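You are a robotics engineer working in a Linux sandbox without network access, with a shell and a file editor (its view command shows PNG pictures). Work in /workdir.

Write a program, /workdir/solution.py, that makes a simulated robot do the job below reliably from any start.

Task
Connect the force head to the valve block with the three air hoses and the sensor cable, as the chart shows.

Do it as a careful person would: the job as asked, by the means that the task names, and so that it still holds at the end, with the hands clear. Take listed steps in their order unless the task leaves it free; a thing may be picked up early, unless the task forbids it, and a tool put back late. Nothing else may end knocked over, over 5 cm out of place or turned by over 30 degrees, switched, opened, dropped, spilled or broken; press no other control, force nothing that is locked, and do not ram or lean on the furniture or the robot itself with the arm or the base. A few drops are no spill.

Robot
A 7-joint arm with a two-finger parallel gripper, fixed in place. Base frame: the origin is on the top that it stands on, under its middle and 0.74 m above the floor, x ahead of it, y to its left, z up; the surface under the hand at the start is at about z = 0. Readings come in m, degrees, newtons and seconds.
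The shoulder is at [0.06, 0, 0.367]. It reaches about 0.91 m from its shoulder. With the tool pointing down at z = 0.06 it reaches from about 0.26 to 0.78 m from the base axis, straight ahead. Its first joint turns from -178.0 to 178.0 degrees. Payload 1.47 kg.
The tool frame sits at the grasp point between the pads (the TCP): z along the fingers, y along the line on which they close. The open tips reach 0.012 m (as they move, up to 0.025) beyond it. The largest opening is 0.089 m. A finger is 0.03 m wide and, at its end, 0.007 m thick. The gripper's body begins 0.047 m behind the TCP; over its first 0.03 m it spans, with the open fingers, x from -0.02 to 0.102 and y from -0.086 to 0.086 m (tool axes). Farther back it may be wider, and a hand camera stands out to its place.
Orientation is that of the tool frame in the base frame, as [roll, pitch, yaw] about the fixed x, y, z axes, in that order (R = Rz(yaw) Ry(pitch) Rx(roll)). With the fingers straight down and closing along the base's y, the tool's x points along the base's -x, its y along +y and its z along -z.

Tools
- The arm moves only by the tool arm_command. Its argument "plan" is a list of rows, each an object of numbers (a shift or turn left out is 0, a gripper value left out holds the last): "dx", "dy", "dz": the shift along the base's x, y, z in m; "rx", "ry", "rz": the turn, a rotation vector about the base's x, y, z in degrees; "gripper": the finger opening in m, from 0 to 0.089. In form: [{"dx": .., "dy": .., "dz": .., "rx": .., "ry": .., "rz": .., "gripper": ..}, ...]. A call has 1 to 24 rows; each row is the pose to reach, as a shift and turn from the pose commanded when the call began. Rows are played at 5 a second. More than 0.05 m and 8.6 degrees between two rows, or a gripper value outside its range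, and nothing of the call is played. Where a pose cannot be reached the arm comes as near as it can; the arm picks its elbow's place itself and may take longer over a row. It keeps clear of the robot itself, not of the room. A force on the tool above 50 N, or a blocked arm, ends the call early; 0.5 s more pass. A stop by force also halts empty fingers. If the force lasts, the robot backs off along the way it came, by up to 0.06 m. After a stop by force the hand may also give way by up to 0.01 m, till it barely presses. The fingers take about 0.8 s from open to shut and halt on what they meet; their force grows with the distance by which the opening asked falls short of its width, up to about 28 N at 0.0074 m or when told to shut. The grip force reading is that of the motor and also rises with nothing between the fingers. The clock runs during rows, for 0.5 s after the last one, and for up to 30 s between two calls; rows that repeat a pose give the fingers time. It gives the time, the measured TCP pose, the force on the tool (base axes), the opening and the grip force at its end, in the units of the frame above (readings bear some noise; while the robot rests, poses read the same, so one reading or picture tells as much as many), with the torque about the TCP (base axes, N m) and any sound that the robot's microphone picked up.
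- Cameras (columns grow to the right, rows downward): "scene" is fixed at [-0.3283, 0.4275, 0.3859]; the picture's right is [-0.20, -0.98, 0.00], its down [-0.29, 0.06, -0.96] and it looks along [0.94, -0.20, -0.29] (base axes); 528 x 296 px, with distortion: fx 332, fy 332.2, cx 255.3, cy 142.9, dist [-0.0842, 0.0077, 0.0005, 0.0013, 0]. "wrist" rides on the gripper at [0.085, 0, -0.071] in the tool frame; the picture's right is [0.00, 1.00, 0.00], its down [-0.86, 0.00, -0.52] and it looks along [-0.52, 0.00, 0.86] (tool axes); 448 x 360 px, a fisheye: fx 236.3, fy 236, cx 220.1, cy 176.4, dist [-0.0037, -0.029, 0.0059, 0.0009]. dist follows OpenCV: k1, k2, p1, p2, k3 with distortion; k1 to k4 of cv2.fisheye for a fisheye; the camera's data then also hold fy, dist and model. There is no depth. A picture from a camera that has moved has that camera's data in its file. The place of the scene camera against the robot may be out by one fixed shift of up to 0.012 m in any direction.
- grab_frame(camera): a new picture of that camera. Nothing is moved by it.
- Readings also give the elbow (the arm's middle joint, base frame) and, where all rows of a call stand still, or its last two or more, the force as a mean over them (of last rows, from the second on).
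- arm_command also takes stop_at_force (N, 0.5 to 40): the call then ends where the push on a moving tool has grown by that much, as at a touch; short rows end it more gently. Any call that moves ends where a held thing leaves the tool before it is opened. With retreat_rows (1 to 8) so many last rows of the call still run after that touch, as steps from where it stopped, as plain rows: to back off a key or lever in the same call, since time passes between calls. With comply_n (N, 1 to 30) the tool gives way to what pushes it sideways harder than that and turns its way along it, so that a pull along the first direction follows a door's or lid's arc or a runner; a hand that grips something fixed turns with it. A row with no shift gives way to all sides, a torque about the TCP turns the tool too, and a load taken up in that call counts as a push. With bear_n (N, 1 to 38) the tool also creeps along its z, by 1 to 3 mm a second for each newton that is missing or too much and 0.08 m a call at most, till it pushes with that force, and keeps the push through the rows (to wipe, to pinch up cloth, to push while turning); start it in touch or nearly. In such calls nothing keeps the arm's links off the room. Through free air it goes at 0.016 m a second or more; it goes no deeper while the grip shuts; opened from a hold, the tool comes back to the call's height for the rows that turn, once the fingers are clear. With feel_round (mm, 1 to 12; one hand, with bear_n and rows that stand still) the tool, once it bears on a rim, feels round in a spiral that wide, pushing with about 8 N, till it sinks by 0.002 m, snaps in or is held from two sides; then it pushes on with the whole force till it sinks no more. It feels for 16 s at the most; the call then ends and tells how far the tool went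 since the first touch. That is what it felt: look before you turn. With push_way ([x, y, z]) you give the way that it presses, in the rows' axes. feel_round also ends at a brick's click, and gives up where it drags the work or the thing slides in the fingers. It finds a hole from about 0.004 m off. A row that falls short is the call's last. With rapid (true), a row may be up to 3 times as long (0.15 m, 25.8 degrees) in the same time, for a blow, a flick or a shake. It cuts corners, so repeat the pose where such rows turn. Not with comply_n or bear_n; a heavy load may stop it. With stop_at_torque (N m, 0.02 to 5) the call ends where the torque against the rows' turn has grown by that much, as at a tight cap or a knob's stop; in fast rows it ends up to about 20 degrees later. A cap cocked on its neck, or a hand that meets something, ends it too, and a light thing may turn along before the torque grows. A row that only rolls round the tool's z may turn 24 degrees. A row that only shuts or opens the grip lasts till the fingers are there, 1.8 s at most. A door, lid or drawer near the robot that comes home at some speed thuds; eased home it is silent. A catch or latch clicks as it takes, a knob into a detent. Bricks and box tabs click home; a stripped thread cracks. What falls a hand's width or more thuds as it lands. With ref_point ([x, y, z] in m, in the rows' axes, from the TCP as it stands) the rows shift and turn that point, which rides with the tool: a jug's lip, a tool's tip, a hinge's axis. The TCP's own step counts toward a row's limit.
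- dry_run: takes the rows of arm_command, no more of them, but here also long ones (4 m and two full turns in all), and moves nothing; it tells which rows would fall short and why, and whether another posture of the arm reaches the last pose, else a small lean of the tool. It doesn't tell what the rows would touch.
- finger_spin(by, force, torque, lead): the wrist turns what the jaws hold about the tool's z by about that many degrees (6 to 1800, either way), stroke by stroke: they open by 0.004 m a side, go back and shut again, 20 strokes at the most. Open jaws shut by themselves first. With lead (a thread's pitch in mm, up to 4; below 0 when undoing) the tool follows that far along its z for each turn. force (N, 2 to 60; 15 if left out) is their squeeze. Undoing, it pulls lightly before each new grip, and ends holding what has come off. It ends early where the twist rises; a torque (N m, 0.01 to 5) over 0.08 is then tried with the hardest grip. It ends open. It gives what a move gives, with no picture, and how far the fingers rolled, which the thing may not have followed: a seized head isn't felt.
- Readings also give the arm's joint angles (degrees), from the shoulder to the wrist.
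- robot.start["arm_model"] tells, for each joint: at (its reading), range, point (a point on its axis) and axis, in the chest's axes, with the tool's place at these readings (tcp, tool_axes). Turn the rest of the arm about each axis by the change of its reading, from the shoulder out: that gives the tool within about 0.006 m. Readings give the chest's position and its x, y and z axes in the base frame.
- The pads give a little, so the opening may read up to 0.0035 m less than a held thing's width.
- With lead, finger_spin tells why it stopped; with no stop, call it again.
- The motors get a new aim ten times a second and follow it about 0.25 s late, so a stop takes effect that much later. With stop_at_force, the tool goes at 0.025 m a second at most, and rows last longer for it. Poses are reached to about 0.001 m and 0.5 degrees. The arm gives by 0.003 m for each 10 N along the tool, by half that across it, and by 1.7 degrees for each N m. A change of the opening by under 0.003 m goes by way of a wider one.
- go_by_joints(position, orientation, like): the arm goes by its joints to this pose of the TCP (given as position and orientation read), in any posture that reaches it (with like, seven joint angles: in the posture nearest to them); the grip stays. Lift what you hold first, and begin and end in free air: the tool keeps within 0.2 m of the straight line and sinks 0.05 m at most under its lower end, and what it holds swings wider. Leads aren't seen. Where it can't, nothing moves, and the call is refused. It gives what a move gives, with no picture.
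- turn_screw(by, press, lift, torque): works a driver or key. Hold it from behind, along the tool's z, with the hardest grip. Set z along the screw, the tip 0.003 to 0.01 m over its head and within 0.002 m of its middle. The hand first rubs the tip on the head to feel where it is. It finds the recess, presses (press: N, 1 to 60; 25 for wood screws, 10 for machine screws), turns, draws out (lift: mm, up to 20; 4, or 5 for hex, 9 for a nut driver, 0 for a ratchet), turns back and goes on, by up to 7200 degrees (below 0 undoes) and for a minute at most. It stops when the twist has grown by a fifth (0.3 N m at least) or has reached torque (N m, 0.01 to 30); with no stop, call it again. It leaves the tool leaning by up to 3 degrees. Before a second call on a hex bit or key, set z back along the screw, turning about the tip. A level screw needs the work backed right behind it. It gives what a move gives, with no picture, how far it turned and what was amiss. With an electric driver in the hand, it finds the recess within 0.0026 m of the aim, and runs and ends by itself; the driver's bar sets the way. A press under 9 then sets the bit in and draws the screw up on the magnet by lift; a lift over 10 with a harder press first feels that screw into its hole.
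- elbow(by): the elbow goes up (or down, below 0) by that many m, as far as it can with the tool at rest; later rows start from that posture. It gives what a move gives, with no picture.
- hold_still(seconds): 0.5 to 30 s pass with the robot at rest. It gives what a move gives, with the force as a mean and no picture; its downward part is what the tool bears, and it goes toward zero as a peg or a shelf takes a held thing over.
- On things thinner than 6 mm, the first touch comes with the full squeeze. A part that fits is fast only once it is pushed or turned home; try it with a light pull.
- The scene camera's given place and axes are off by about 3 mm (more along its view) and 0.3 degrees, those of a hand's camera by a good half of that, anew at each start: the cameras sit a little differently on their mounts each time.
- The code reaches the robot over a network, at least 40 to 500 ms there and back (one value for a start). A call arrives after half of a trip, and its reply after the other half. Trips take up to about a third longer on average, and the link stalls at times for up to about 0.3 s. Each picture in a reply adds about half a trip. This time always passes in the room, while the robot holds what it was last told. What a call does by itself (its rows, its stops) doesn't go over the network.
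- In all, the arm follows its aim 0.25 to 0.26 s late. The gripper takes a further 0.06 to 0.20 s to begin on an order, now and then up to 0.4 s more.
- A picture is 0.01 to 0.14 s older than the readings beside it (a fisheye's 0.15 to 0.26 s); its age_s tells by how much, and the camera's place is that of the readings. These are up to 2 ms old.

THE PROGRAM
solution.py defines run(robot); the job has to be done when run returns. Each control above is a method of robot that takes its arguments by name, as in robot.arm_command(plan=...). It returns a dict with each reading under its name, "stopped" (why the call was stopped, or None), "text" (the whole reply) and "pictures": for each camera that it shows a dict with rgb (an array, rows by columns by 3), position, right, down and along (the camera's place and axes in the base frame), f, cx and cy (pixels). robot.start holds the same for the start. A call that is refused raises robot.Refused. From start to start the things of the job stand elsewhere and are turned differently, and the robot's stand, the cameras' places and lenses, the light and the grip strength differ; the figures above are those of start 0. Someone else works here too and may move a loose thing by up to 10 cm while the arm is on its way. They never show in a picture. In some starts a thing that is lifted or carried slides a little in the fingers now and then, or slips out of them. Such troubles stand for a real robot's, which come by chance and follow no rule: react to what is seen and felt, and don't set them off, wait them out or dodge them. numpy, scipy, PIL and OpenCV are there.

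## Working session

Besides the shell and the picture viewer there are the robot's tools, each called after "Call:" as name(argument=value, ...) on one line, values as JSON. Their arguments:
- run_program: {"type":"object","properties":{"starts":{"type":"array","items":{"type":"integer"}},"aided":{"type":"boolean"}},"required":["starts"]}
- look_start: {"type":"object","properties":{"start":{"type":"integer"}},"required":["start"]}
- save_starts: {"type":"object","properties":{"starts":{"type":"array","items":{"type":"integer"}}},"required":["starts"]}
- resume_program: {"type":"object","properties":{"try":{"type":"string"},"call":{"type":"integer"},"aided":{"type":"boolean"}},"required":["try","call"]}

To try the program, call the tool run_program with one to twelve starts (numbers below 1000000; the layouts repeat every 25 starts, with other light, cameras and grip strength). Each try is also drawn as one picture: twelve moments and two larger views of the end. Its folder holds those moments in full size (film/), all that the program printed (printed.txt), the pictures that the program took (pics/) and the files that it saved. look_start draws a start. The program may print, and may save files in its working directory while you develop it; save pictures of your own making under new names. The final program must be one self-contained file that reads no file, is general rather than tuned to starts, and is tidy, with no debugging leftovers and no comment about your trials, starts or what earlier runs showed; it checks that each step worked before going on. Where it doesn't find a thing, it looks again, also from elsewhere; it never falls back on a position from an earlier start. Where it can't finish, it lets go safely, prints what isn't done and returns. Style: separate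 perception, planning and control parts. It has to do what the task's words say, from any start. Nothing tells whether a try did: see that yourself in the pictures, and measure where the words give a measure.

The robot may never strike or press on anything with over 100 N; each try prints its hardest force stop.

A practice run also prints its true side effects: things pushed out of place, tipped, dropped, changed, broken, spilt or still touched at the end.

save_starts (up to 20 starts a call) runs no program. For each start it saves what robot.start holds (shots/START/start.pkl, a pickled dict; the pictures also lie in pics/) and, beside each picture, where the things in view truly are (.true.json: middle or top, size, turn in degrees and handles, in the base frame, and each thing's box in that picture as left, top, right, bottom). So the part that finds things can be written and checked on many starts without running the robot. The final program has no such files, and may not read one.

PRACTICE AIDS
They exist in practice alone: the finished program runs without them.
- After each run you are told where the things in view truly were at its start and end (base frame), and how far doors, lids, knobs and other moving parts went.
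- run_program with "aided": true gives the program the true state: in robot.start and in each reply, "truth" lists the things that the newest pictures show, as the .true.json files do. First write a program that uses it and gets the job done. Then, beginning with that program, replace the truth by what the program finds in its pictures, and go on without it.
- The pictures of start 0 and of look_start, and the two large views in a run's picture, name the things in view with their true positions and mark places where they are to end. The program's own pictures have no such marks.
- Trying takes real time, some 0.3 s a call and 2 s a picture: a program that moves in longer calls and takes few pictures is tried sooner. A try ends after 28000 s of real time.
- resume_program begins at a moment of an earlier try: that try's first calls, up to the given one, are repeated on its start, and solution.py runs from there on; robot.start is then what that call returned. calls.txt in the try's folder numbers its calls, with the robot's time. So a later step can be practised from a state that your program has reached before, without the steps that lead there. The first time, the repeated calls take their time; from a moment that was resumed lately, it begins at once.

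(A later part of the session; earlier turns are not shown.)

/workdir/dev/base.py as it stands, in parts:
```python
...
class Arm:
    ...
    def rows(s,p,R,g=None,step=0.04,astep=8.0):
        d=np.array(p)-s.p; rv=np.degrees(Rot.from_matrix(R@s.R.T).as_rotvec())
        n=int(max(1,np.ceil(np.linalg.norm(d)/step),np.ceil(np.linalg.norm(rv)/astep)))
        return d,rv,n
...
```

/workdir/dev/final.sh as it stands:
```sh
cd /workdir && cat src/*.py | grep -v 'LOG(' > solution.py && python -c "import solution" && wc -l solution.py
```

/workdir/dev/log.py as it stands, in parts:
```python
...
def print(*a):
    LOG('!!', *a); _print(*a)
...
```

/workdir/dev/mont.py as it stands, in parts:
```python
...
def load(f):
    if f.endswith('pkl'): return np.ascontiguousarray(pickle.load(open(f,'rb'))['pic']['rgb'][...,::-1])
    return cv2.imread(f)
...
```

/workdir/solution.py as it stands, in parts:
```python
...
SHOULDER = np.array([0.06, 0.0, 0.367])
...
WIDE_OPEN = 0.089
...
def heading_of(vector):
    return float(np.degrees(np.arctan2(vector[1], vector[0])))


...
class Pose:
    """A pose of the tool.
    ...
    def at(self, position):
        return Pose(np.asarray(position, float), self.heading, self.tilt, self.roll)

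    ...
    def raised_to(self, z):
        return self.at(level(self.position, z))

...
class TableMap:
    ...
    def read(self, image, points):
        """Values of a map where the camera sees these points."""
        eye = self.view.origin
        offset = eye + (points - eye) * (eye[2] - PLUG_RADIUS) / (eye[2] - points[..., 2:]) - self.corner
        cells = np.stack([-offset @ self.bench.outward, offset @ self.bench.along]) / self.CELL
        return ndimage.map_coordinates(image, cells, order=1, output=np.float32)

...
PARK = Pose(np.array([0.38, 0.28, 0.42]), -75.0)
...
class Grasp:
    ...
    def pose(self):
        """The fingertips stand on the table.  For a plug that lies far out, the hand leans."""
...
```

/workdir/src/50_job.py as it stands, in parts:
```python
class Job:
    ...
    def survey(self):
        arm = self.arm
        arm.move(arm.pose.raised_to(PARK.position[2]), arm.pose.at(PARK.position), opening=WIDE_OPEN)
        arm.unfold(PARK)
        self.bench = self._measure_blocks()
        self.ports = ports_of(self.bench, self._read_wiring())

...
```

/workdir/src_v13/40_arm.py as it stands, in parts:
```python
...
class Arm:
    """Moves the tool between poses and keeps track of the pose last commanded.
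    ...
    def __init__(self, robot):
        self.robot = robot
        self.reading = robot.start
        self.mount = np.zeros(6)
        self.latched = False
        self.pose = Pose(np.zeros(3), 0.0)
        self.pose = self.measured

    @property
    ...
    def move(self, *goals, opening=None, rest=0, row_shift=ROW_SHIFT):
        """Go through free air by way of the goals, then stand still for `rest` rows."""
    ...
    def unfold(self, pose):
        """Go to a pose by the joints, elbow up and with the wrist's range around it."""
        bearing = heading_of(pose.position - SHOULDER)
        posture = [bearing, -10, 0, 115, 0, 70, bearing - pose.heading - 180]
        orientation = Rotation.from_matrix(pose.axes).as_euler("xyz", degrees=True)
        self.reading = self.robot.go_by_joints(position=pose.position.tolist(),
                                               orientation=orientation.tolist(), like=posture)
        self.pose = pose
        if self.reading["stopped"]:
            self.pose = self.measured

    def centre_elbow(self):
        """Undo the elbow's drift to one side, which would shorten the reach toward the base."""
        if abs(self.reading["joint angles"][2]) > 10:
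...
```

View /workdir/runs/051_start808/film.png

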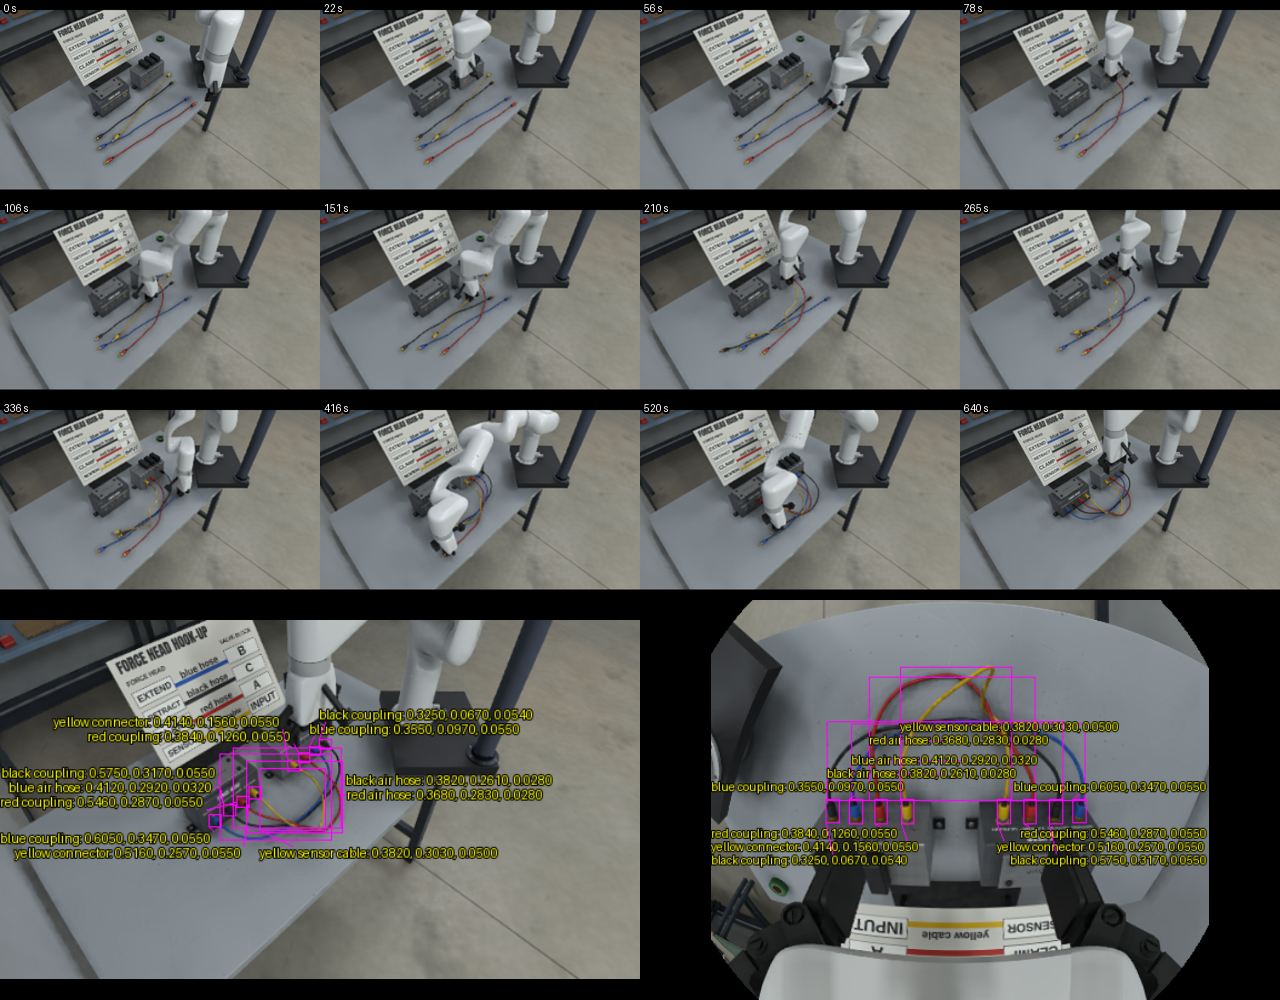

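```bash
cd /workdir && cat runs/052_start823/calls.txt; ls runs/052_start823 runs/052_start823/pics; head -c 1500 runs/052_start823/pics/000_wrist.json; for f in runs/0[45]*_start*/replies.txt; do echo $f $(grep -m1 "^position" $f) $(grep -m1 "^orientation" $f) $(grep -m1 "joint angles" $f); done | grep -v -E "04[01235668]_" | cut -c6-170
```

```text
1 4.4 s arm_command
runs/052_start823:
calls.txt
film
film.png
pics
printed.txt
solution.py

runs/052_start823/pics:
000_scene.json
000_scene.png
000_wrist.json
000_wrist.png
{"position": [0.2899, -0.1156, 0.4229], "right": [-0.0007, 1.0, -0.0002], "down": [0.856, 0.0007, 0.5171], "along": [0.5171, 0.0001, -0.856], "f": 236.3, "cx": 220.1, "cy": 176.4, "fy": 236.0, "dist": [-0.0037, -0.029, 0.0059, 0.0009], "model": "fisheye", "age_s": 0.212}044_start700/replies.txt position: [0.3811, 0.2794, 0.4201] orientation: [-179.9, 0.0, -180.0] joint angles: [75.2, -12.3, -30.6, 112.7, -6.4, 78.1, -133.5]
044_start701/replies.txt position: [0.3802, 0.28, 0.4197] orientation: [-179.8, 0.0, 180.0] joint angles: [105.1, -19.9, -54.3, 112.3, -16.4, 80.1, -124.6]
044_start702/replies.txt position: [0.3805, 0.2799, 0.4212] orientation: [-179.8, 0.1, 180.0] joint angles: [100.0, -17.8, -50.7, 112.3, -14.1, 79.6, -126.8]
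044_start703/replies.txt position: [0.379, 0.2817, 0.4193] orientation: [-179.8, 0.0, -179.9] joint angles: [-68.9, -71.9, 55.7, 106.6, 59.9, 115.0, 171.9]
044_start704/replies.txt position: [0.3794, 0.2808, 0.42] orientation: [-179.9, 0.0, -179.9] joint angles: [-67.4, -69.7, 56.8, 106.9, 58.4, 113.0, 172.9]
044_start705/replies.txt position: [0.3812, 0.2811, 0.4196] orientation: [-179.9, 0.0, -180.0] joint angles: [76.5, -12.1, -31.6, 112.5, -6.5, 78.0, -133.2]
044_start706/replies.txt position: [0.3814, 0.2803, 0.4198] orientation: [180.0, 0.0, -180.0] joint angles: [38.2, -10.3, 2.7, 112.7, 0.5, 77.6, -139.3]
044_start707/replies.txt position: [0.3812, 0.2786, 0.4206] orientation: [179.9, 0.0, 180.0] joint angles: [36.4, -10.6, 4.1, 112.9, 0.8, 77.7, -139.8]
044_start708/replies.txt position: [0.3804, 0.2794, 0.4196] orientation: [-180.0, -0.2, 180.0] joint angles: [58.6, -10.9, -15.9, 112.9, -2.9, 77.7, -136.4]
044_start709/replies.txt position: [0.3802, 0.2799, 0.4193] orientation: [-179.9, 0.0, 180.0] joint angles: [102.4, -18.9, -52.5, 112.5, -15.2, 79.6, -125.8]
044_start711/replies.txt position: [0.3803, 0.2792, 0.4203] orientation: [-180.0, -0.1, -180.0] joint angles: [40.6, -10.5, 0.3, 112.8, 0.1, 77.8, -139.0]
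044_start714/replies.txt position: [0.3799, 0.2784, 0.4187] orientation: [-179.9, 0.1, 179.9] joint angles: [110.7, -23.5, -57.9, 112.5, -20.1, 81.1, -121.5]
047_start710/replies.txt position: [0.381, 0.2786, 0.4205] orientation: [180.0, 0.0, -179.9] joint angles: [-66.6, -68.1, 57.5, 107.1, 57.3, 111.5, 173.4]
047_start712/replies.txt position: [0.3813, 0.2779, 0.4202] orientation: [-179.8, 0.0, -180.0] joint angles: [70.4, -11.8, -26.5, 112.7, -5.5, 78.1, -134.4]
047_start713/replies.txt position: [0.3796, 0.2775, 0.4202] orientation: [-180.0, 0.0, -179.9] joint angles: [-68.4, -70.9, 55.9, 107.2, 59.1, 114.2, 171.7]
047_start715/replies.txt position: [0.3785, 0.2777, 0.4204] orientation: [-179.9, 0.0, -180.0] joint angles: [85.1, -14.5, -38.7, 113.1, -9.3, 78.5, -130.8]
047_start716/replies.txt position: [0.3808, 0.2799, 0.4216] orientation: [-179.8, 0.0, 180.0] joint angles: [-69.0, -71.3, 55.9, 106.3, 59.5, 114.8, 172.0]
047_start717/replies.txt position: [0.3815, 0.2799, 0.4217] orientation: [-179.8, 0.1, 179.9] joint angles: [100.7, -17.9, -51.4, 112.0, -14.3, 79.8, -126.6]
047_start718/replies.txt position: [0.3791, 0.2795, 0.4192] orientation: [-180.0, 0.0, 180.0] joint angles: [-85.9, -90.6, 41.5, 104.8, 74.7, 136.6, 162.9]
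047_start719/replies.txt position: [0.3803, 0.2803, 0.4202] orientation: [180.0, 0.0, -179.9] joint angles: [-66.4, -68.0, 57.6, 107.1, 57.2, 111.5, 173.6]
047_start720/replies.txt position: [0.3809, 0.2797, 0.4199] orientation: [-180.0, -0.1, 180.0] joint angles: [51.7, -10.6, -9.7, 112.8, -1.7, 77.6, -137.5]
047_start721/replies.txt position: [0.3788, 0.2806, 0.4185] orientation: [-179.9, 0.0, 180.0] joint angles: [115.3, -26.2, -60.3, 112.2, -22.8, 82.2, -118.9]
047_start722/replies.txt position: [0.3817, 0.2764, 0.4213] orientation: [-179.9, 0.1, 179.9] joint angles: [106.8, -21.5, -55.5, 112.3, -17.9, 80.8, -123.8]
047_start723/replies.txt position: [0.3792, 0.2788, 0.4195] orientation: [-179.9, 0.0, 180.0] joint angles: [102.4, -19.2, -52.3, 112.7, -15.4, 79.8, -125.5]
049_start724/replies.txt position: [0.3786, 0.2814, 0.4203] orientation: [-179.9, 0.0, 179.9] joint angles: [104.0, -19.4, -53.4, 112.3, -15.8, 80.0, -124.9]
049_start725/replies.txt position: [0.38, 0.2805, 0.4194] orientation: [-179.8, 0.0, 180.0] joint angles: [78.1, -12.6, -32.9, 112.7, -7.1, 78.1, -132.7]
049_start726/replies.txt position: [0.3785, 0.2806, 0.4209] orientation: [-179.9, 0.0, 179.9] joint angles: [92.8, -15.7, -44.9, 112.6, -11.3, 79.0, -128.7]
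049_start727/replies.txt position: [0.3787, 0.2808, 0.4195] orientation: [-180.0, -0.1, -180.0] joint angles: [41.1, -10.6, 0.2, 113.0, 0.1, 77.6, -138.7]
049_start728/replies.txt position: [0.3799, 0.2807, 0.4195] orientation: [-180.0, 0.1, 180.0] joint angles: [35.2, -10.6, 5.6, 113.0, 1.0, 77.5, -139.6]
049_start729/replies.txt position: [0.3776, 0.2796, 0.4207] orientation: [-179.8, 0.1, 180.0] joint angles: [104.3, -20.2, -53.3, 112.6, -16.5, 80.3, -124.3]
049_start730/replies.txt position: [0.3793, 0.2815, 0.4193] orientation: [-179.8, 0.1, 180.0] joint angles: [-67.6, -70.3, 56.6, 106.9, 58.8, 113.3, 172.8]
049_start731/replies.txt position: [0.3783, 0.2789, 0.4221] orientation: [-179.9, 0.0, -179.8] joint angles: [-68.5, -71.1, 55.7, 106.7, 59.2, 114.7, 171.8]
049_start732/replies.txt position: [0.3788, 0.2797, 0.4194] orientation: [-179.8, 0.0, -179.9] joint angles: [-68.9, -72.1, 55.5, 106.9, 59.9, 115.2, 171.6]
049_start733/replies.txt position: [0.3787, 0.2785, 0.4197] orientation: [179.9, -0.1, -180.0] joint angles: [56.9, -11.3, -14.2, 113.3, -2.7, 77.7, -136.5]
049_start735/replies.txt position: [0.3784, 0.2803, 0.4207] orientation: [-179.9, 0.0, 179.9] joint angles: [-73.4, 20.9, 125.0, 112.3, -17.4, 80.5, -123.5]
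049_start739/replies.txt position: [0.3791, 0.2794, 0.4192] orientation: [179.9, -0.1, -179.9] joint angles: [43.1, -10.8, -1.8, 113.3, -0.2, 77.4, -138.7]
050_start734/replies.txt position: [0.3815, 0.2807, 0.4208] orientation: [179.9, 0.0, -180.0] joint angles: [39.5, -10.3, 1.4, 112.5, 0.3, 77.7, -139.2]
050_start736/replies.txt position: [0.3812, 0.2809, 0.4182] orientation: [180.0, -0.1, 180.0] joint angles: [55.0, -10.4, -12.6, 112.8, -2.2, 77.5, -137.0]
050_start737/replies.txt position: [0.3818, 0.2807, 0.4181] orientation: [-180.0, -0.1, -179.9] joint angles: [-72.1, -75.4, 54.0, 106.2, 62.9, 118.5, 169.9]
050_start738/replies.txt position: [0.3813, 0.2796, 0.4193] orientation: [180.0, -0.1, -180.0] joint angles: [48.6, -10.4, -6.9, 112.9, -1.2, 77.6, -138.0]
050_start740/replies.txt position: [0.3795, 0.2806, 0.4197] orientation: [-179.9, 0.0, -179.9] joint angles: [-66.3, -68.2, 57.6, 107.2, 57.2, 111.4, 173.6]
050_start741/replies.txt position: [0.3819, 0.2792, 0.4186] orientation: [-179.9, 0.0, 179.9] joint angles: [103.3, -19.0, -53.5, 112.4, -15.5, 79.7, -125.6]
050_start742/replies.txt position: [0.38, 0.2787, 0.4214] orientation: [179.9, 0.0, -180.0] joint angles: [38.1, -10.7, 2.6, 112.9, 0.6, 77.8, -139.5]
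050_start743/replies.txt position: [0.3802, 0.2806, 0.4194] orientation: [180.0, -0.1, -180.0] joint angles: [55.4, -10.6, -12.8, 112.8, -2.3, 77.6, -136.8]
050_start744/replies.txt position: [0.3797, 0.2798, 0.4176] orientation: [180.0, -0.2, -180.0] joint angles: [57.3, -10.9, -14.6, 113.3, -2.7, 77.4, -136.5]
050_start745/replies.txt position: [0.3805, 0.281, 0.4203] orientation: [-179.9, 0.0, 179.9] joint angles: [102.7, -18.6, -52.7, 112.1, -15.0, 79.8, -125.8]
050_start746/replies.txt position: [0.3786, 0.2796, 0.4195] orientation: [-179.9, 0.1, 180.0] joint angles: [62.3, -11.4, -18.8, 113.2, -3.9, 77.7, -135.4]
050_start747/replies.txt position: [0.3797, 0.2787, 0.4189] orientation: [-180.0, 0.0, -179.9] joint angles: [49.6, -10.9, -7.7, 113.4, -1.5, 77.4, -137.7]
```

Call:
save_starts(starts=[823])

```text
shots/823: start.pkl, pics/000_scene.true.json, pics/000_wrist.true.json
```

View /workdir/runs/052_start823/film.png

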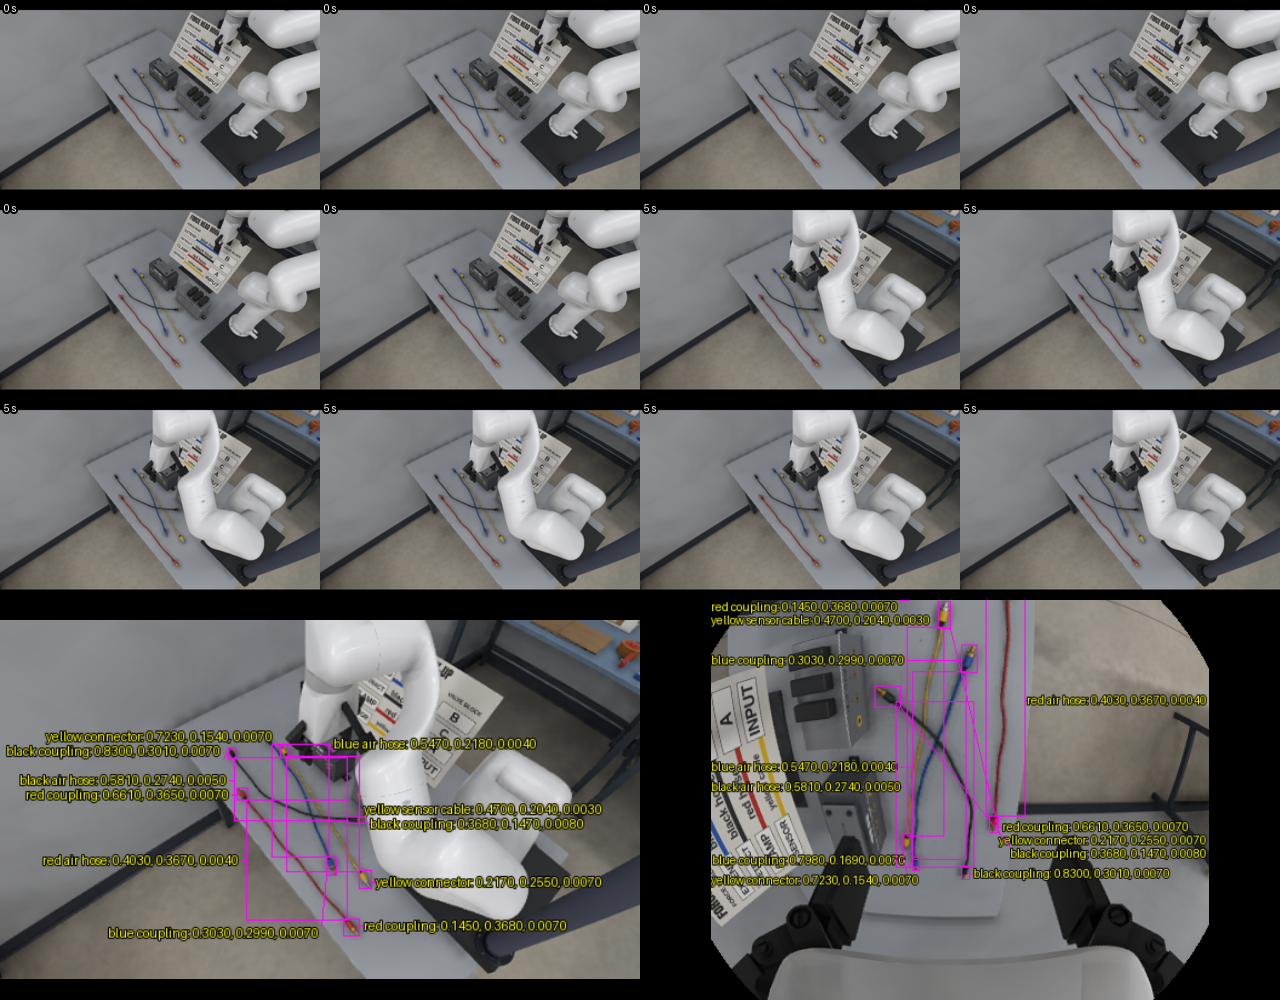

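Call:
save_starts(starts=[5000,5001,5002,5003,5004,5005,5006,5007,5008,5009,5010,5011,5012,5013,5014,5015,5016,5017,5018,5019])

```text
shots/5000: start.pkl, pics/000_scene.true.json, pics/000_wrist.true.json
shots/5001: start.pkl, pics/000_scene.true.json, pics/000_wrist.true.json
shots/5002: start.pkl, pics/000_scene.true.json, pics/000_wrist.true.json
shots/5003: start.pkl, pics/000_scene.true.json, pics/000_wrist.true.json
shots/5004: start.pkl, pics/000_scene.true.json, pics/000_wrist.true.json
shots/5005: start.pkl, pics/000_scene.true.json, pics/000_wrist.true.json
shots/5006: start.pkl, pics/000_scene.true.json, pics/000_wrist.true.json
shots/5007: start.pkl, pics/000_scene.true.json, pics/000_wrist.true.json
shots/5008: start.pkl, pics/000_scene.true.json, pics/000_wrist.true.json
shots/5009: start.pkl, pics/000_scene.true.json, pics/000_wrist.true.json
shots/5010: start.pkl, pics/000_scene.true.json, pics/000_wrist.true.json
shots/5011: start.pkl, pics/000_scene.true.json, pics/000_wrist.true.json
shots/5012: start.pkl, pics/000_scene.true.json, pics/000_wrist.true.json
shots/5013: start.pkl, pics/000_scene.true.json, pics/000_wrist.true.json
shots/5014: start.pkl, pics/000_scene.true.json, pics/000_wrist.true.json
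shots/5015: start.pkl, pics/000_scene.true.json, pics/000_wrist.true.json
shots/5016: start.pkl, pics/000_scene.true.json, pics/000_wrist.true.json
shots/5017: start.pkl, pics/000_scene.true.json, pics/000_wrist.true.json
shots/5018: start.pkl, pics/000_scene.true.json, pics/000_wrist.true.json
shots/5019: start.pkl, pics/000_scene.true.json, pics/000_wrist.true.json
```

Call:
save_starts(starts=[5020,5021,5022,5023,5024,5025,5026,5027,5028,5029,5030,5031,5032,5033,5034,5035,5036,5037,5038,718])

```text
shots/5020: start.pkl, pics/000_scene.true.json, pics/000_wrist.true.json
shots/5021: start.pkl, pics/000_scene.true.json, pics/000_wrist.true.json
shots/5022: start.pkl, pics/000_scene.true.json, pics/000_wrist.true.json
shots/5023: start.pkl, pics/000_scene.true.json, pics/000_wrist.true.json
shots/5024: start.pkl, pics/000_scene.true.json, pics/000_wrist.true.json
shots/5025: start.pkl, pics/000_scene.true.json, pics/000_wrist.true.json
shots/5026: start.pkl, pics/000_scene.true.json, pics/000_wrist.true.json
shots/5027: start.pkl, pics/000_scene.true.json, pics/000_wrist.true.json
shots/5028: start.pkl, pics/000_scene.true.json, pics/000_wrist.true.json
shots/5029: start.pkl, pics/000_scene.true.json, pics/000_wrist.true.json
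shots/5030: start.pkl, pics/000_scene.true.json, pics/000_wrist.true.json
shots/5031: start.pkl, pics/000_scene.true.json, pics/000_wrist.true.json
shots/5032: start.pkl, pics/000_scene.true.json, pics/000_wrist.true.json
shots/5033: start.pkl, pics/000_scene.true.json, pics/000_wrist.true.json
shots/5034: start.pkl, pics/000_scene.true.json, pics/000_wrist.true.json
shots/5035: start.pkl, pics/000_scene.true.json, pics/000_wrist.true.json
shots/5036: start.pkl, pics/000_scene.true.json, pics/000_wrist.true.json
shots/5037: start.pkl, pics/000_scene.true.json, pics/000_wrist.true.json
shots/5038: start.pkl, pics/000_scene.true.json, pics/000_wrist.true.json
shots/718: start.pkl, pics/000_scene.true.json, pics/000_wrist.true.json
```

```bash
cd /workdir && python - <<'E'
import pickle,glob
R=[]
for f in glob.glob('shots/*/start.pkl'):
    d=pickle.load(open(f,'rb')); R.append((d['joint angles'],f.split('/')[1],d['position'],d['elbow']))
for r in sorted(R): print(r[1].rjust(5),r[0],r[2],r[3])
print(d['arm_model'])
E
for f in runs/0*_start*/replies.txt; do echo $(grep -m1 "joint angles" $f) $(grep -m1 "^position" $f) $f; done | grep "position: \[0.3[78][0-9]*, 0.2[78]" | sed 's/joint angles: \[//' | sort -n | head -12
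```

```text
 5014 [-124.3, -50.9, 77.9, 108.8, 49.5, 87.5, 123.4] [0.5082, -0.1626, 0.3467] [0.2256, 0.1539, 0.5601]
 5038 [-103.7, -46.0, 62.5, 119.2, 39.7, 87.2, 127.1] [0.4451, -0.1277, 0.3839] [0.1504, 0.1763, 0.5887]
   15 [-103.5, -49.9, 65.8, 123.8, 44.5, 84.4, 126.0] [0.4482, -0.1159, 0.3468] [0.1553, 0.1956, 0.5694]
 5004 [-98.4, -53.1, 65.6, 123.9, 46.8, 86.5, 130.8] [0.4577, -0.0697, 0.3458] [0.1364, 0.2102, 0.5584]
 5034 [-96.8, -53.0, 70.4, 128.8, 49.8, 80.3, 131.2] [0.459, -0.0618, 0.3023] [0.1361, 0.2159, 0.5592]
   33 [-96.5, -52.1, 64.6, 122.8, 45.5, 87.2, 132.9] [0.459, -0.0593, 0.3556] [0.1336, 0.2092, 0.5669]
   23 [-85.9, -50.2, 46.6, 127.5, 33.9, 91.7, 129.3] [0.3812, -0.0906, 0.4098] [0.0819, 0.2022, 0.5837]
 5000 [-82.7, 36.6, 100.5, 118.6, -37.8, 73.2, -147.0] [0.5122, 0.0303, 0.3208] [0.1347, -0.1581, 0.6089]
  823 [-72.5, -39.0, 42.2, 137.6, 25.9, 75.0, 135.5] [0.374, -0.1159, 0.351] [0.046, 0.1551, 0.6179]
   22 [-49.7, -15.3, 33.6, 117.0, 8.6, 76.0, 160.9] [0.4666, -0.083, 0.4056] [0.0598, 0.0471, 0.6621]
  718 [-45.3, -18.0, 26.7, 120.0, 8.2, 76.3, 158.3] [0.4454, -0.0985, 0.4065] [0.0473, 0.0487, 0.6588]
   18 [-42.4, -20.8, 20.3, 132.2, 7.7, 67.6, 153.7] [0.4121, -0.1247, 0.3519] [0.0291, 0.0513, 0.6586]
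    5 [31.0, -3.3, 5.7, 108.3, 0.3, 75.0, -143.4] [0.4296, 0.278, 0.4021] [0.0859, 0.0243, 0.6605]
 5027 [33.4, 2.0, 5.8, 109.1, -0.2, 69.0, -140.8] [0.4373, 0.3063, 0.3605] [0.1082, 0.0408, 0.6561]
   17 [33.9, 2.1, 7.4, 108.2, -0.3, 69.7, -138.7] [0.4267, 0.3208, 0.365] [0.1073, 0.0416, 0.6576]
 5028 [36.5, -12.2, 3.3, 120.1, 0.7, 72.1, -140.5] [0.3775, 0.2679, 0.3859] [0.0491, -0.0031, 0.6617]
 5009 [36.6, -11.7, 9.3, 115.5, 1.9, 76.1, -134.8] [0.3464, 0.3068, 0.4104] [0.0481, 0.0016, 0.6634]
   26 [36.6, -9.0, 4.1, 121.2, 0.7, 67.8, -139.6] [0.3833, 0.281, 0.3599] [0.0621, 0.0053, 0.6612]
    9 [39.6, -3.0, 7.0, 109.7, 0.4, 73.2, -133.6] [0.3775, 0.3379, 0.3908] [0.0847, 0.0277, 0.6595]
   24 [42.7, -13.4, 5.8, 130.0, 1.5, 63.3, -132.3] [0.3226, 0.3022, 0.3329] [0.0469, -0.0089, 0.6601]
   25 [43.7, -15.0, 6.6, 131.0, 1.9, 63.9, -130.7] [0.3076, 0.3049, 0.3358] [0.0389, -0.0139, 0.6606]
   13 [45.2, -8.5, 6.2, 123.7, 1.0, 64.7, -129.1] [0.3245, 0.3362, 0.3414] [0.0622, 0.0099, 0.6667]
 5033 [48.8, -3.0, 6.7, 114.9, 0.4, 68.0, -124.7] [0.3195, 0.3796, 0.3594] [0.0819, 0.0296, 0.6628]
 5018 [49.5, 3.0, 6.9, 115.9, -0.4, 61.2, -123.4] [0.3267, 0.4004, 0.3128] [0.1017, 0.052, 0.6599]
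 5037 [51.5, -12.7, -16.8, 124.9, -4.0, 67.3, -143.5] [0.4041, 0.2256, 0.3563] [0.0621, -0.0196, 0.662]
 5035 [52.0, -16.7, 7.8, 127.7, 2.4, 68.9, -121.4] [0.2508, 0.3407, 0.3647] [0.0354, -0.0227, 0.6604]
 5001 [52.2, -4.1, 5.9, 112.5, 0.4, 71.6, -122.1] [0.2998, 0.3889, 0.3817] [0.0756, 0.0303, 0.6625]
 5024 [52.6, -16.2, 7.9, 124.4, 2.3, 71.6, -120.6] [0.2486, 0.3471, 0.3817] [0.0374, -0.0198, 0.6632]
 5017 [55.3, 2.4, 6.4, 106.2, -0.3, 71.4, -118.3] [0.2932, 0.4308, 0.3754] [0.0903, 0.0572, 0.6602]
   20 [55.8, -13.0, 6.7, 119.2, 1.6, 73.7, -118.0] [0.2453, 0.3683, 0.3959] [0.0451, -0.0103, 0.6649]
 5003 [56.0, -16.8, 7.1, 134.1, 2.3, 62.6, -118.3] [0.2294, 0.3421, 0.3267] [0.0347, -0.0215, 0.6614]
 5036 [56.5, -16.7, 7.6, 121.2, 2.3, 75.4, -116.8] [0.225, 0.3578, 0.4042] [0.0334, -0.0247, 0.6638]
   11 [56.6, 1.0, 6.2, 116.2, -0.1, 62.8, -117.2] [0.2771, 0.4208, 0.3246] [0.0859, 0.0522, 0.6589]
 5019 [56.9, -32.0, -26.3, 139.4, -14.5, 70.4, -140.9] [0.3577, 0.1428, 0.3495] [0.0167, -0.1061, 0.6395]
   16 [57.6, -31.2, -25.6, 138.3, -13.7, 70.8, -140.1] [0.3568, 0.1523, 0.354] [0.0182, -0.1045, 0.6405]
 5023 [58.0, -33.0, -27.9, 147.0, -16.5, 63.8, -138.5] [0.343, 0.1439, 0.3069] [0.0169, -0.1153, 0.6377]
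 5031 [60.2, -8.1, 5.8, 128.7, 0.9, 59.4, -114.6] [0.2295, 0.3854, 0.3101] [0.0624, 0.0157, 0.6668]
 5022 [61.1, -22.6, 6.6, 134.4, 2.7, 68.0, -113.8] [0.1907, 0.3347, 0.3544] [0.0242, -0.0521, 0.6565]
 5012 [61.2, -14.5, -27.4, 123.4, -7.1, 69.7, -143.1] [0.4119, 0.211, 0.3688] [0.0706, -0.0354, 0.6623]
 5030 [61.2, -14.2, -29.9, 126.6, -7.7, 65.9, -144.7] [0.4185, 0.1977, 0.3457] [0.0697, -0.039, 0.6627]
 5020 [61.9, -24.8, 6.3, 135.3, 2.8, 69.4, -113.4] [0.184, 0.3268, 0.36] [0.0215, -0.0671, 0.6548]
    6 [61.9, -6.7, 6.0, 112.3, 0.7, 74.4, -112.3] [0.2241, 0.4132, 0.4001] [0.0641, 0.0166, 0.667]
 5013 [62.1, 3.6, 7.2, 108.1, -0.5, 68.3, -110.5] [0.2358, 0.4615, 0.3544] [0.0868, 0.0662, 0.6575]
 5010 [63.8, -33.4, -30.2, 130.7, -16.4, 79.4, -139.1] [0.3656, 0.1407, 0.3996] [0.029, -0.1218, 0.6369]
   14 [65.1, -11.7, 6.0, 128.8, 1.4, 62.8, -109.6] [0.1897, 0.3872, 0.3301] [0.0508, -0.0052, 0.6678]
 5021 [65.8, -17.5, 4.9, 131.8, 1.6, 65.7, -110.1] [0.1826, 0.3621, 0.3446] [0.0401, -0.0341, 0.6629]
   19 [66.0, -38.0, -38.7, 134.7, -23.2, 77.8, -141.1] [0.3799, 0.0952, 0.3733] [0.0306, -0.1478, 0.6224]
   10 [66.1, -0.7, 8.0, 116.3, 0.1, 64.5, -106.0] [0.188, 0.4494, 0.3363] [0.074, 0.0484, 0.6623]
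 5026 [66.3, -21.4, -33.6, 128.9, -12.4, 69.6, -141.0] [0.3994, 0.1808, 0.3608] [0.0607, -0.0711, 0.6573]
    0 [66.9, -36.6, -35.6, 131.1, -20.6, 80.7, -139.5] [0.3744, 0.1145, 0.3968] [0.0333, -0.1414, 0.6265]
   12 [67.6, -37.1, -39.1, 136.9, -23.2, 74.8, -138.9] [0.3758, 0.1109, 0.357] [0.0353, -0.146, 0.6237]
    7 [67.9, -33.0, -33.5, 127.4, -17.7, 81.4, -138.4] [0.3744, 0.1404, 0.4117] [0.0418, -0.1274, 0.638]
    1 [68.9, -26.5, -62.6, 131.6, -26.2, 63.8, -158.9] [0.4626, -0.0011, 0.3046] [0.0657, -0.1174, 0.6395]
 5007 [69.3, -14.1, 9.0, 135.6, 2.5, 58.4, -103.3] [0.1348, 0.3812, 0.3033] [0.0461, -0.0138, 0.6642]
 5002 [70.4, -19.3, 7.6, 122.9, 2.5, 76.3, -103.1] [0.1309, 0.3742, 0.4077] [0.0379, -0.0409, 0.6611]
 5011 [71.5, -25.4, 8.3, 128.5, 3.7, 76.7, -101.9] [0.1111, 0.3465, 0.4037] [0.0315, -0.0715, 0.6543]
    4 [74.8, -59.0, -56.0, 135.4, -45.3, 88.3, -140.9] [0.4005, -0.0165, 0.3405] [0.0422, -0.2394, 0.5423]
 5008 [76.1, -23.2, 6.4, 127.0, 2.6, 76.1, -98.6] [0.0987, 0.3583, 0.4029] [0.0397, -0.0658, 0.6553]
    2 [76.2, -50.1, -52.1, 125.8, -37.3, 90.4, -143.6] [0.4156, 0.002, 0.3971] [0.0504, -0.209, 0.5788]
    8 [77.7, -53.8, -52.7, 134.3, -40.0, 86.4, -137.1] [0.3969, 0.0288, 0.3565] [0.0549, -0.2208, 0.5648]
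 5032 [79.1, -45.6, -61.9, 124.9, -39.4, 82.9, -147.7] [0.4532, -0.0127, 0.3598] [0.0684, -0.1925, 0.588]
 5015 [83.0, 59.1, -111.9, 126.6, 52.9, 87.2, 131.1] [0.4611, -0.0419, 0.3176] [0.1368, 0.2342, 0.5349]
    3 [83.1, -43.9, -53.9, 121.9, -34.1, 88.0, -140.2] [0.431, 0.0518, 0.4053] [0.0798, -0.1885, 0.5999]
 5025 [88.2, -45.1, -65.0, 124.7, -40.5, 81.0, -140.7] [0.4613, 0.036, 0.3474] [0.102, -0.1937, 0.5884]
 5016 [88.2, -42.7, -62.2, 127.2, -37.7, 78.9, -137.7] [0.4462, 0.0682, 0.3466] [0.0997, -0.1836, 0.599]
 5005 [89.8, -37.0, -67.5, 129.4, -36.1, 70.8, -139.2] [0.456, 0.0793, 0.3126] [0.1087, -0.1618, 0.6124]
 5006 [91.7, -33.5, -69.5, 121.2, -32.5, 74.6, -144.5] [0.4825, 0.0674, 0.3465] [0.1147, -0.144, 0.6243]
   21 [94.5, -35.6, -65.8, 127.3, -33.9, 72.4, -135.1] [0.449, 0.1184, 0.3287] [0.1212, -0.1494, 0.6186]
 5029 [94.5, -35.4, -64.5, 126.8, -33.1, 73.2, -134.6] [0.4457, 0.1243, 0.3354] [0.12, -0.1459, 0.6206]
{'at': [52.01, -16.68, 7.83, 127.68, 2.4, 68.88, -121.38], 'range': [[-175.0, 175.0], [-116.0, 118.0], [-175.0, 175.0], [-3.0, 181.0], [-175.0, 175.0], [-95.0, 178.0], [-175.0, 175.0]], 'point': [[0.06, 0.0, 0.0], [0.06, 0.0, 0.0], [0.0082, -0.0663, 0.2807], [0.0333, -0.0226, 0.2956], [0.2113, 0.2757, 0.2444], [0.2113, 0.2757, 0.2444], [0.2508, 0.3406, 0.1474]], 'axis': [[0.0, 0.0, 1.0], [-0.7881, 0.6156, 0.0], [-0.1767, -0.2263, 0.9579], [-0.861, 0.5071, -0.0391], [0.4854, 0.7965, -0.3605], [-0.8539, 0.5204, 0.0], [-0.0001, 0.0, -1.0]], 'slides': [False, False, False, False, False, False, False], 'tcp': [0.2508, 0.3406, -0.0024], 'tool_axes': [[-1.0, -0.0003, 0.0001], [-0.0003, 1.0, 0.0], [-0.0001, 0.0, -1.0]]}
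-85.9, -90.6, 41.5, 104.8, 74.7, 136.6, 162.9] position: [0.3791, 0.2795, 0.4192] runs/047_start718/replies.txt
-85.8, -90.5, 41.4, 104.8, 74.5, 136.6, 162.9] position: [0.3779, 0.2798, 0.4204] runs/017_start218/replies.txt
-83.9, -88.7, 43.5, 104.8, 72.9, 134.1, 163.6] position: [0.3795, 0.2792, 0.4193] runs/017_start215/replies.txt
-83.7, -88.2, 44.2, 104.6, 73.3, 133.3, 164.3] position: [0.3829, 0.2815, 0.4178] runs/020_start307/replies.txt
-74.1, 20.2, 125.0, 112.3, -16.8, 80.1, -124.3] position: [0.3808, 0.28, 0.4193] runs/020_start313/replies.txt
-73.4, 20.9, 125.0, 112.3, -17.4, 80.5, -123.5] position: [0.3784, 0.2803, 0.4207] runs/049_start735/replies.txt
-72.1, -75.4, 54.0, 106.2, 62.9, 118.5, 169.9] position: [0.3818, 0.2807, 0.4181] runs/050_start737/replies.txt
-70.3, -73.0, 55.4, 106.4, 61.0, 116.0, 170.9] position: [0.3826, 0.2798, 0.4186] runs/022_start419/replies.txt
-70.0, -72.7, 55.1, 106.4, 60.7, 116.1, 171.0] position: [0.381, 0.2794, 0.4208] runs/012_start123/replies.txt
-69.0, -71.3, 55.9, 106.3, 59.5, 114.8, 172.0] position: [0.3808, 0.2799, 0.4216] runs/047_start716/replies.txt
-68.9, -71.9, 55.7, 106.6, 59.9, 115.0, 171.9] position: [0.379, 0.2817, 0.4193] runs/044_start703/replies.txt
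-68.9, -72.1, 55.5, 106.9, 59.9, 115.2, 171.6] position: [0.3788, 0.2797, 0.4194] runs/049_start732/replies.txt
```

```bash
cd /workdir && python - <<'E'
def sub(p,old,new):
    s=open(p).read(); assert old in s,(p,old); open(p,'w').write(s.replace(old,new))
sub('src/40_arm.py','''        self.pose = Pose(np.zeros(3), 0.0)
        self.pose = self.measured
''','''        bearing = heading_of(self.reading["position"] - SHOULDER)
        self.pose = Pose(np.zeros(3), bearing - self.reading["joint angles"][6] - 180)
        self.pose = self.measured
''')
sub('src/40_arm.py','''        """Go to a pose by the joints, elbow up and with the wrist's range around it."""
''','''        """Go to a pose with the elbow up and the wrist's range around it: by the joints, or else by rows."""
''')
sub('src/40_arm.py','''        self.reading = self.robot.go_by_joints(position=pose.position.tolist(),
                                               orientation=orientation.tolist(), like=posture)
        self.pose = pose
''','''        try:
            self.reading = self.robot.go_by_joints(position=pose.position.tolist(),
                                                   orientation=orientation.tolist(), like=posture)
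        except self.robot.Refused:
            self.move(self.pose.raised_to(pose.position[2]), pose)
            self.reading = self.robot.elbow(by=0.3)
        self.pose = pose
''')
sub('src/50_job.py','''        arm.move(arm.pose.raised_to(PARK.position[2]), arm.pose.at(PARK.position), opening=WIDE_OPEN)
''','''        arm.move(arm.pose.raised_to(PARK.position[2]), PARK, opening=WIDE_OPEN)
''')
E
cat > tmp/t_open.py <<'E'

def run(robot):
    arm = Arm(robot)
    print('start', arm.pose.heading, arm.reading['joint angles'])
    arm.move(arm.pose.raised_to(PARK.position[2]), PARK, opening=WIDE_OPEN)
    print('moved', arm.reading['joint angles'], arm.reading['elbow'])
    if robot.start['position'][2] * 1e4 % 2 >= 1:
        arm.reading = robot.elbow(by=0.3)
        print('elbow', arm.reading['joint angles'], arm.reading['elbow'], arm.reading['text'][-200:].split('\n')[-1])
    arm.unfold(PARK)
    print('unfolded', arm.reading['joint angles'], arm.reading['position'], arm.reading['time_s'])
    arm.reading = robot.elbow(by=0.3)
    print('elbow', arm.reading['joint angles'], arm.reading['elbow'], arm.reading['text'][-200:].split('\n')[-1])
E
sh dev/final.sh && cat tmp/t_open.py >> solution.py
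```

```text
1947 solution.py
```

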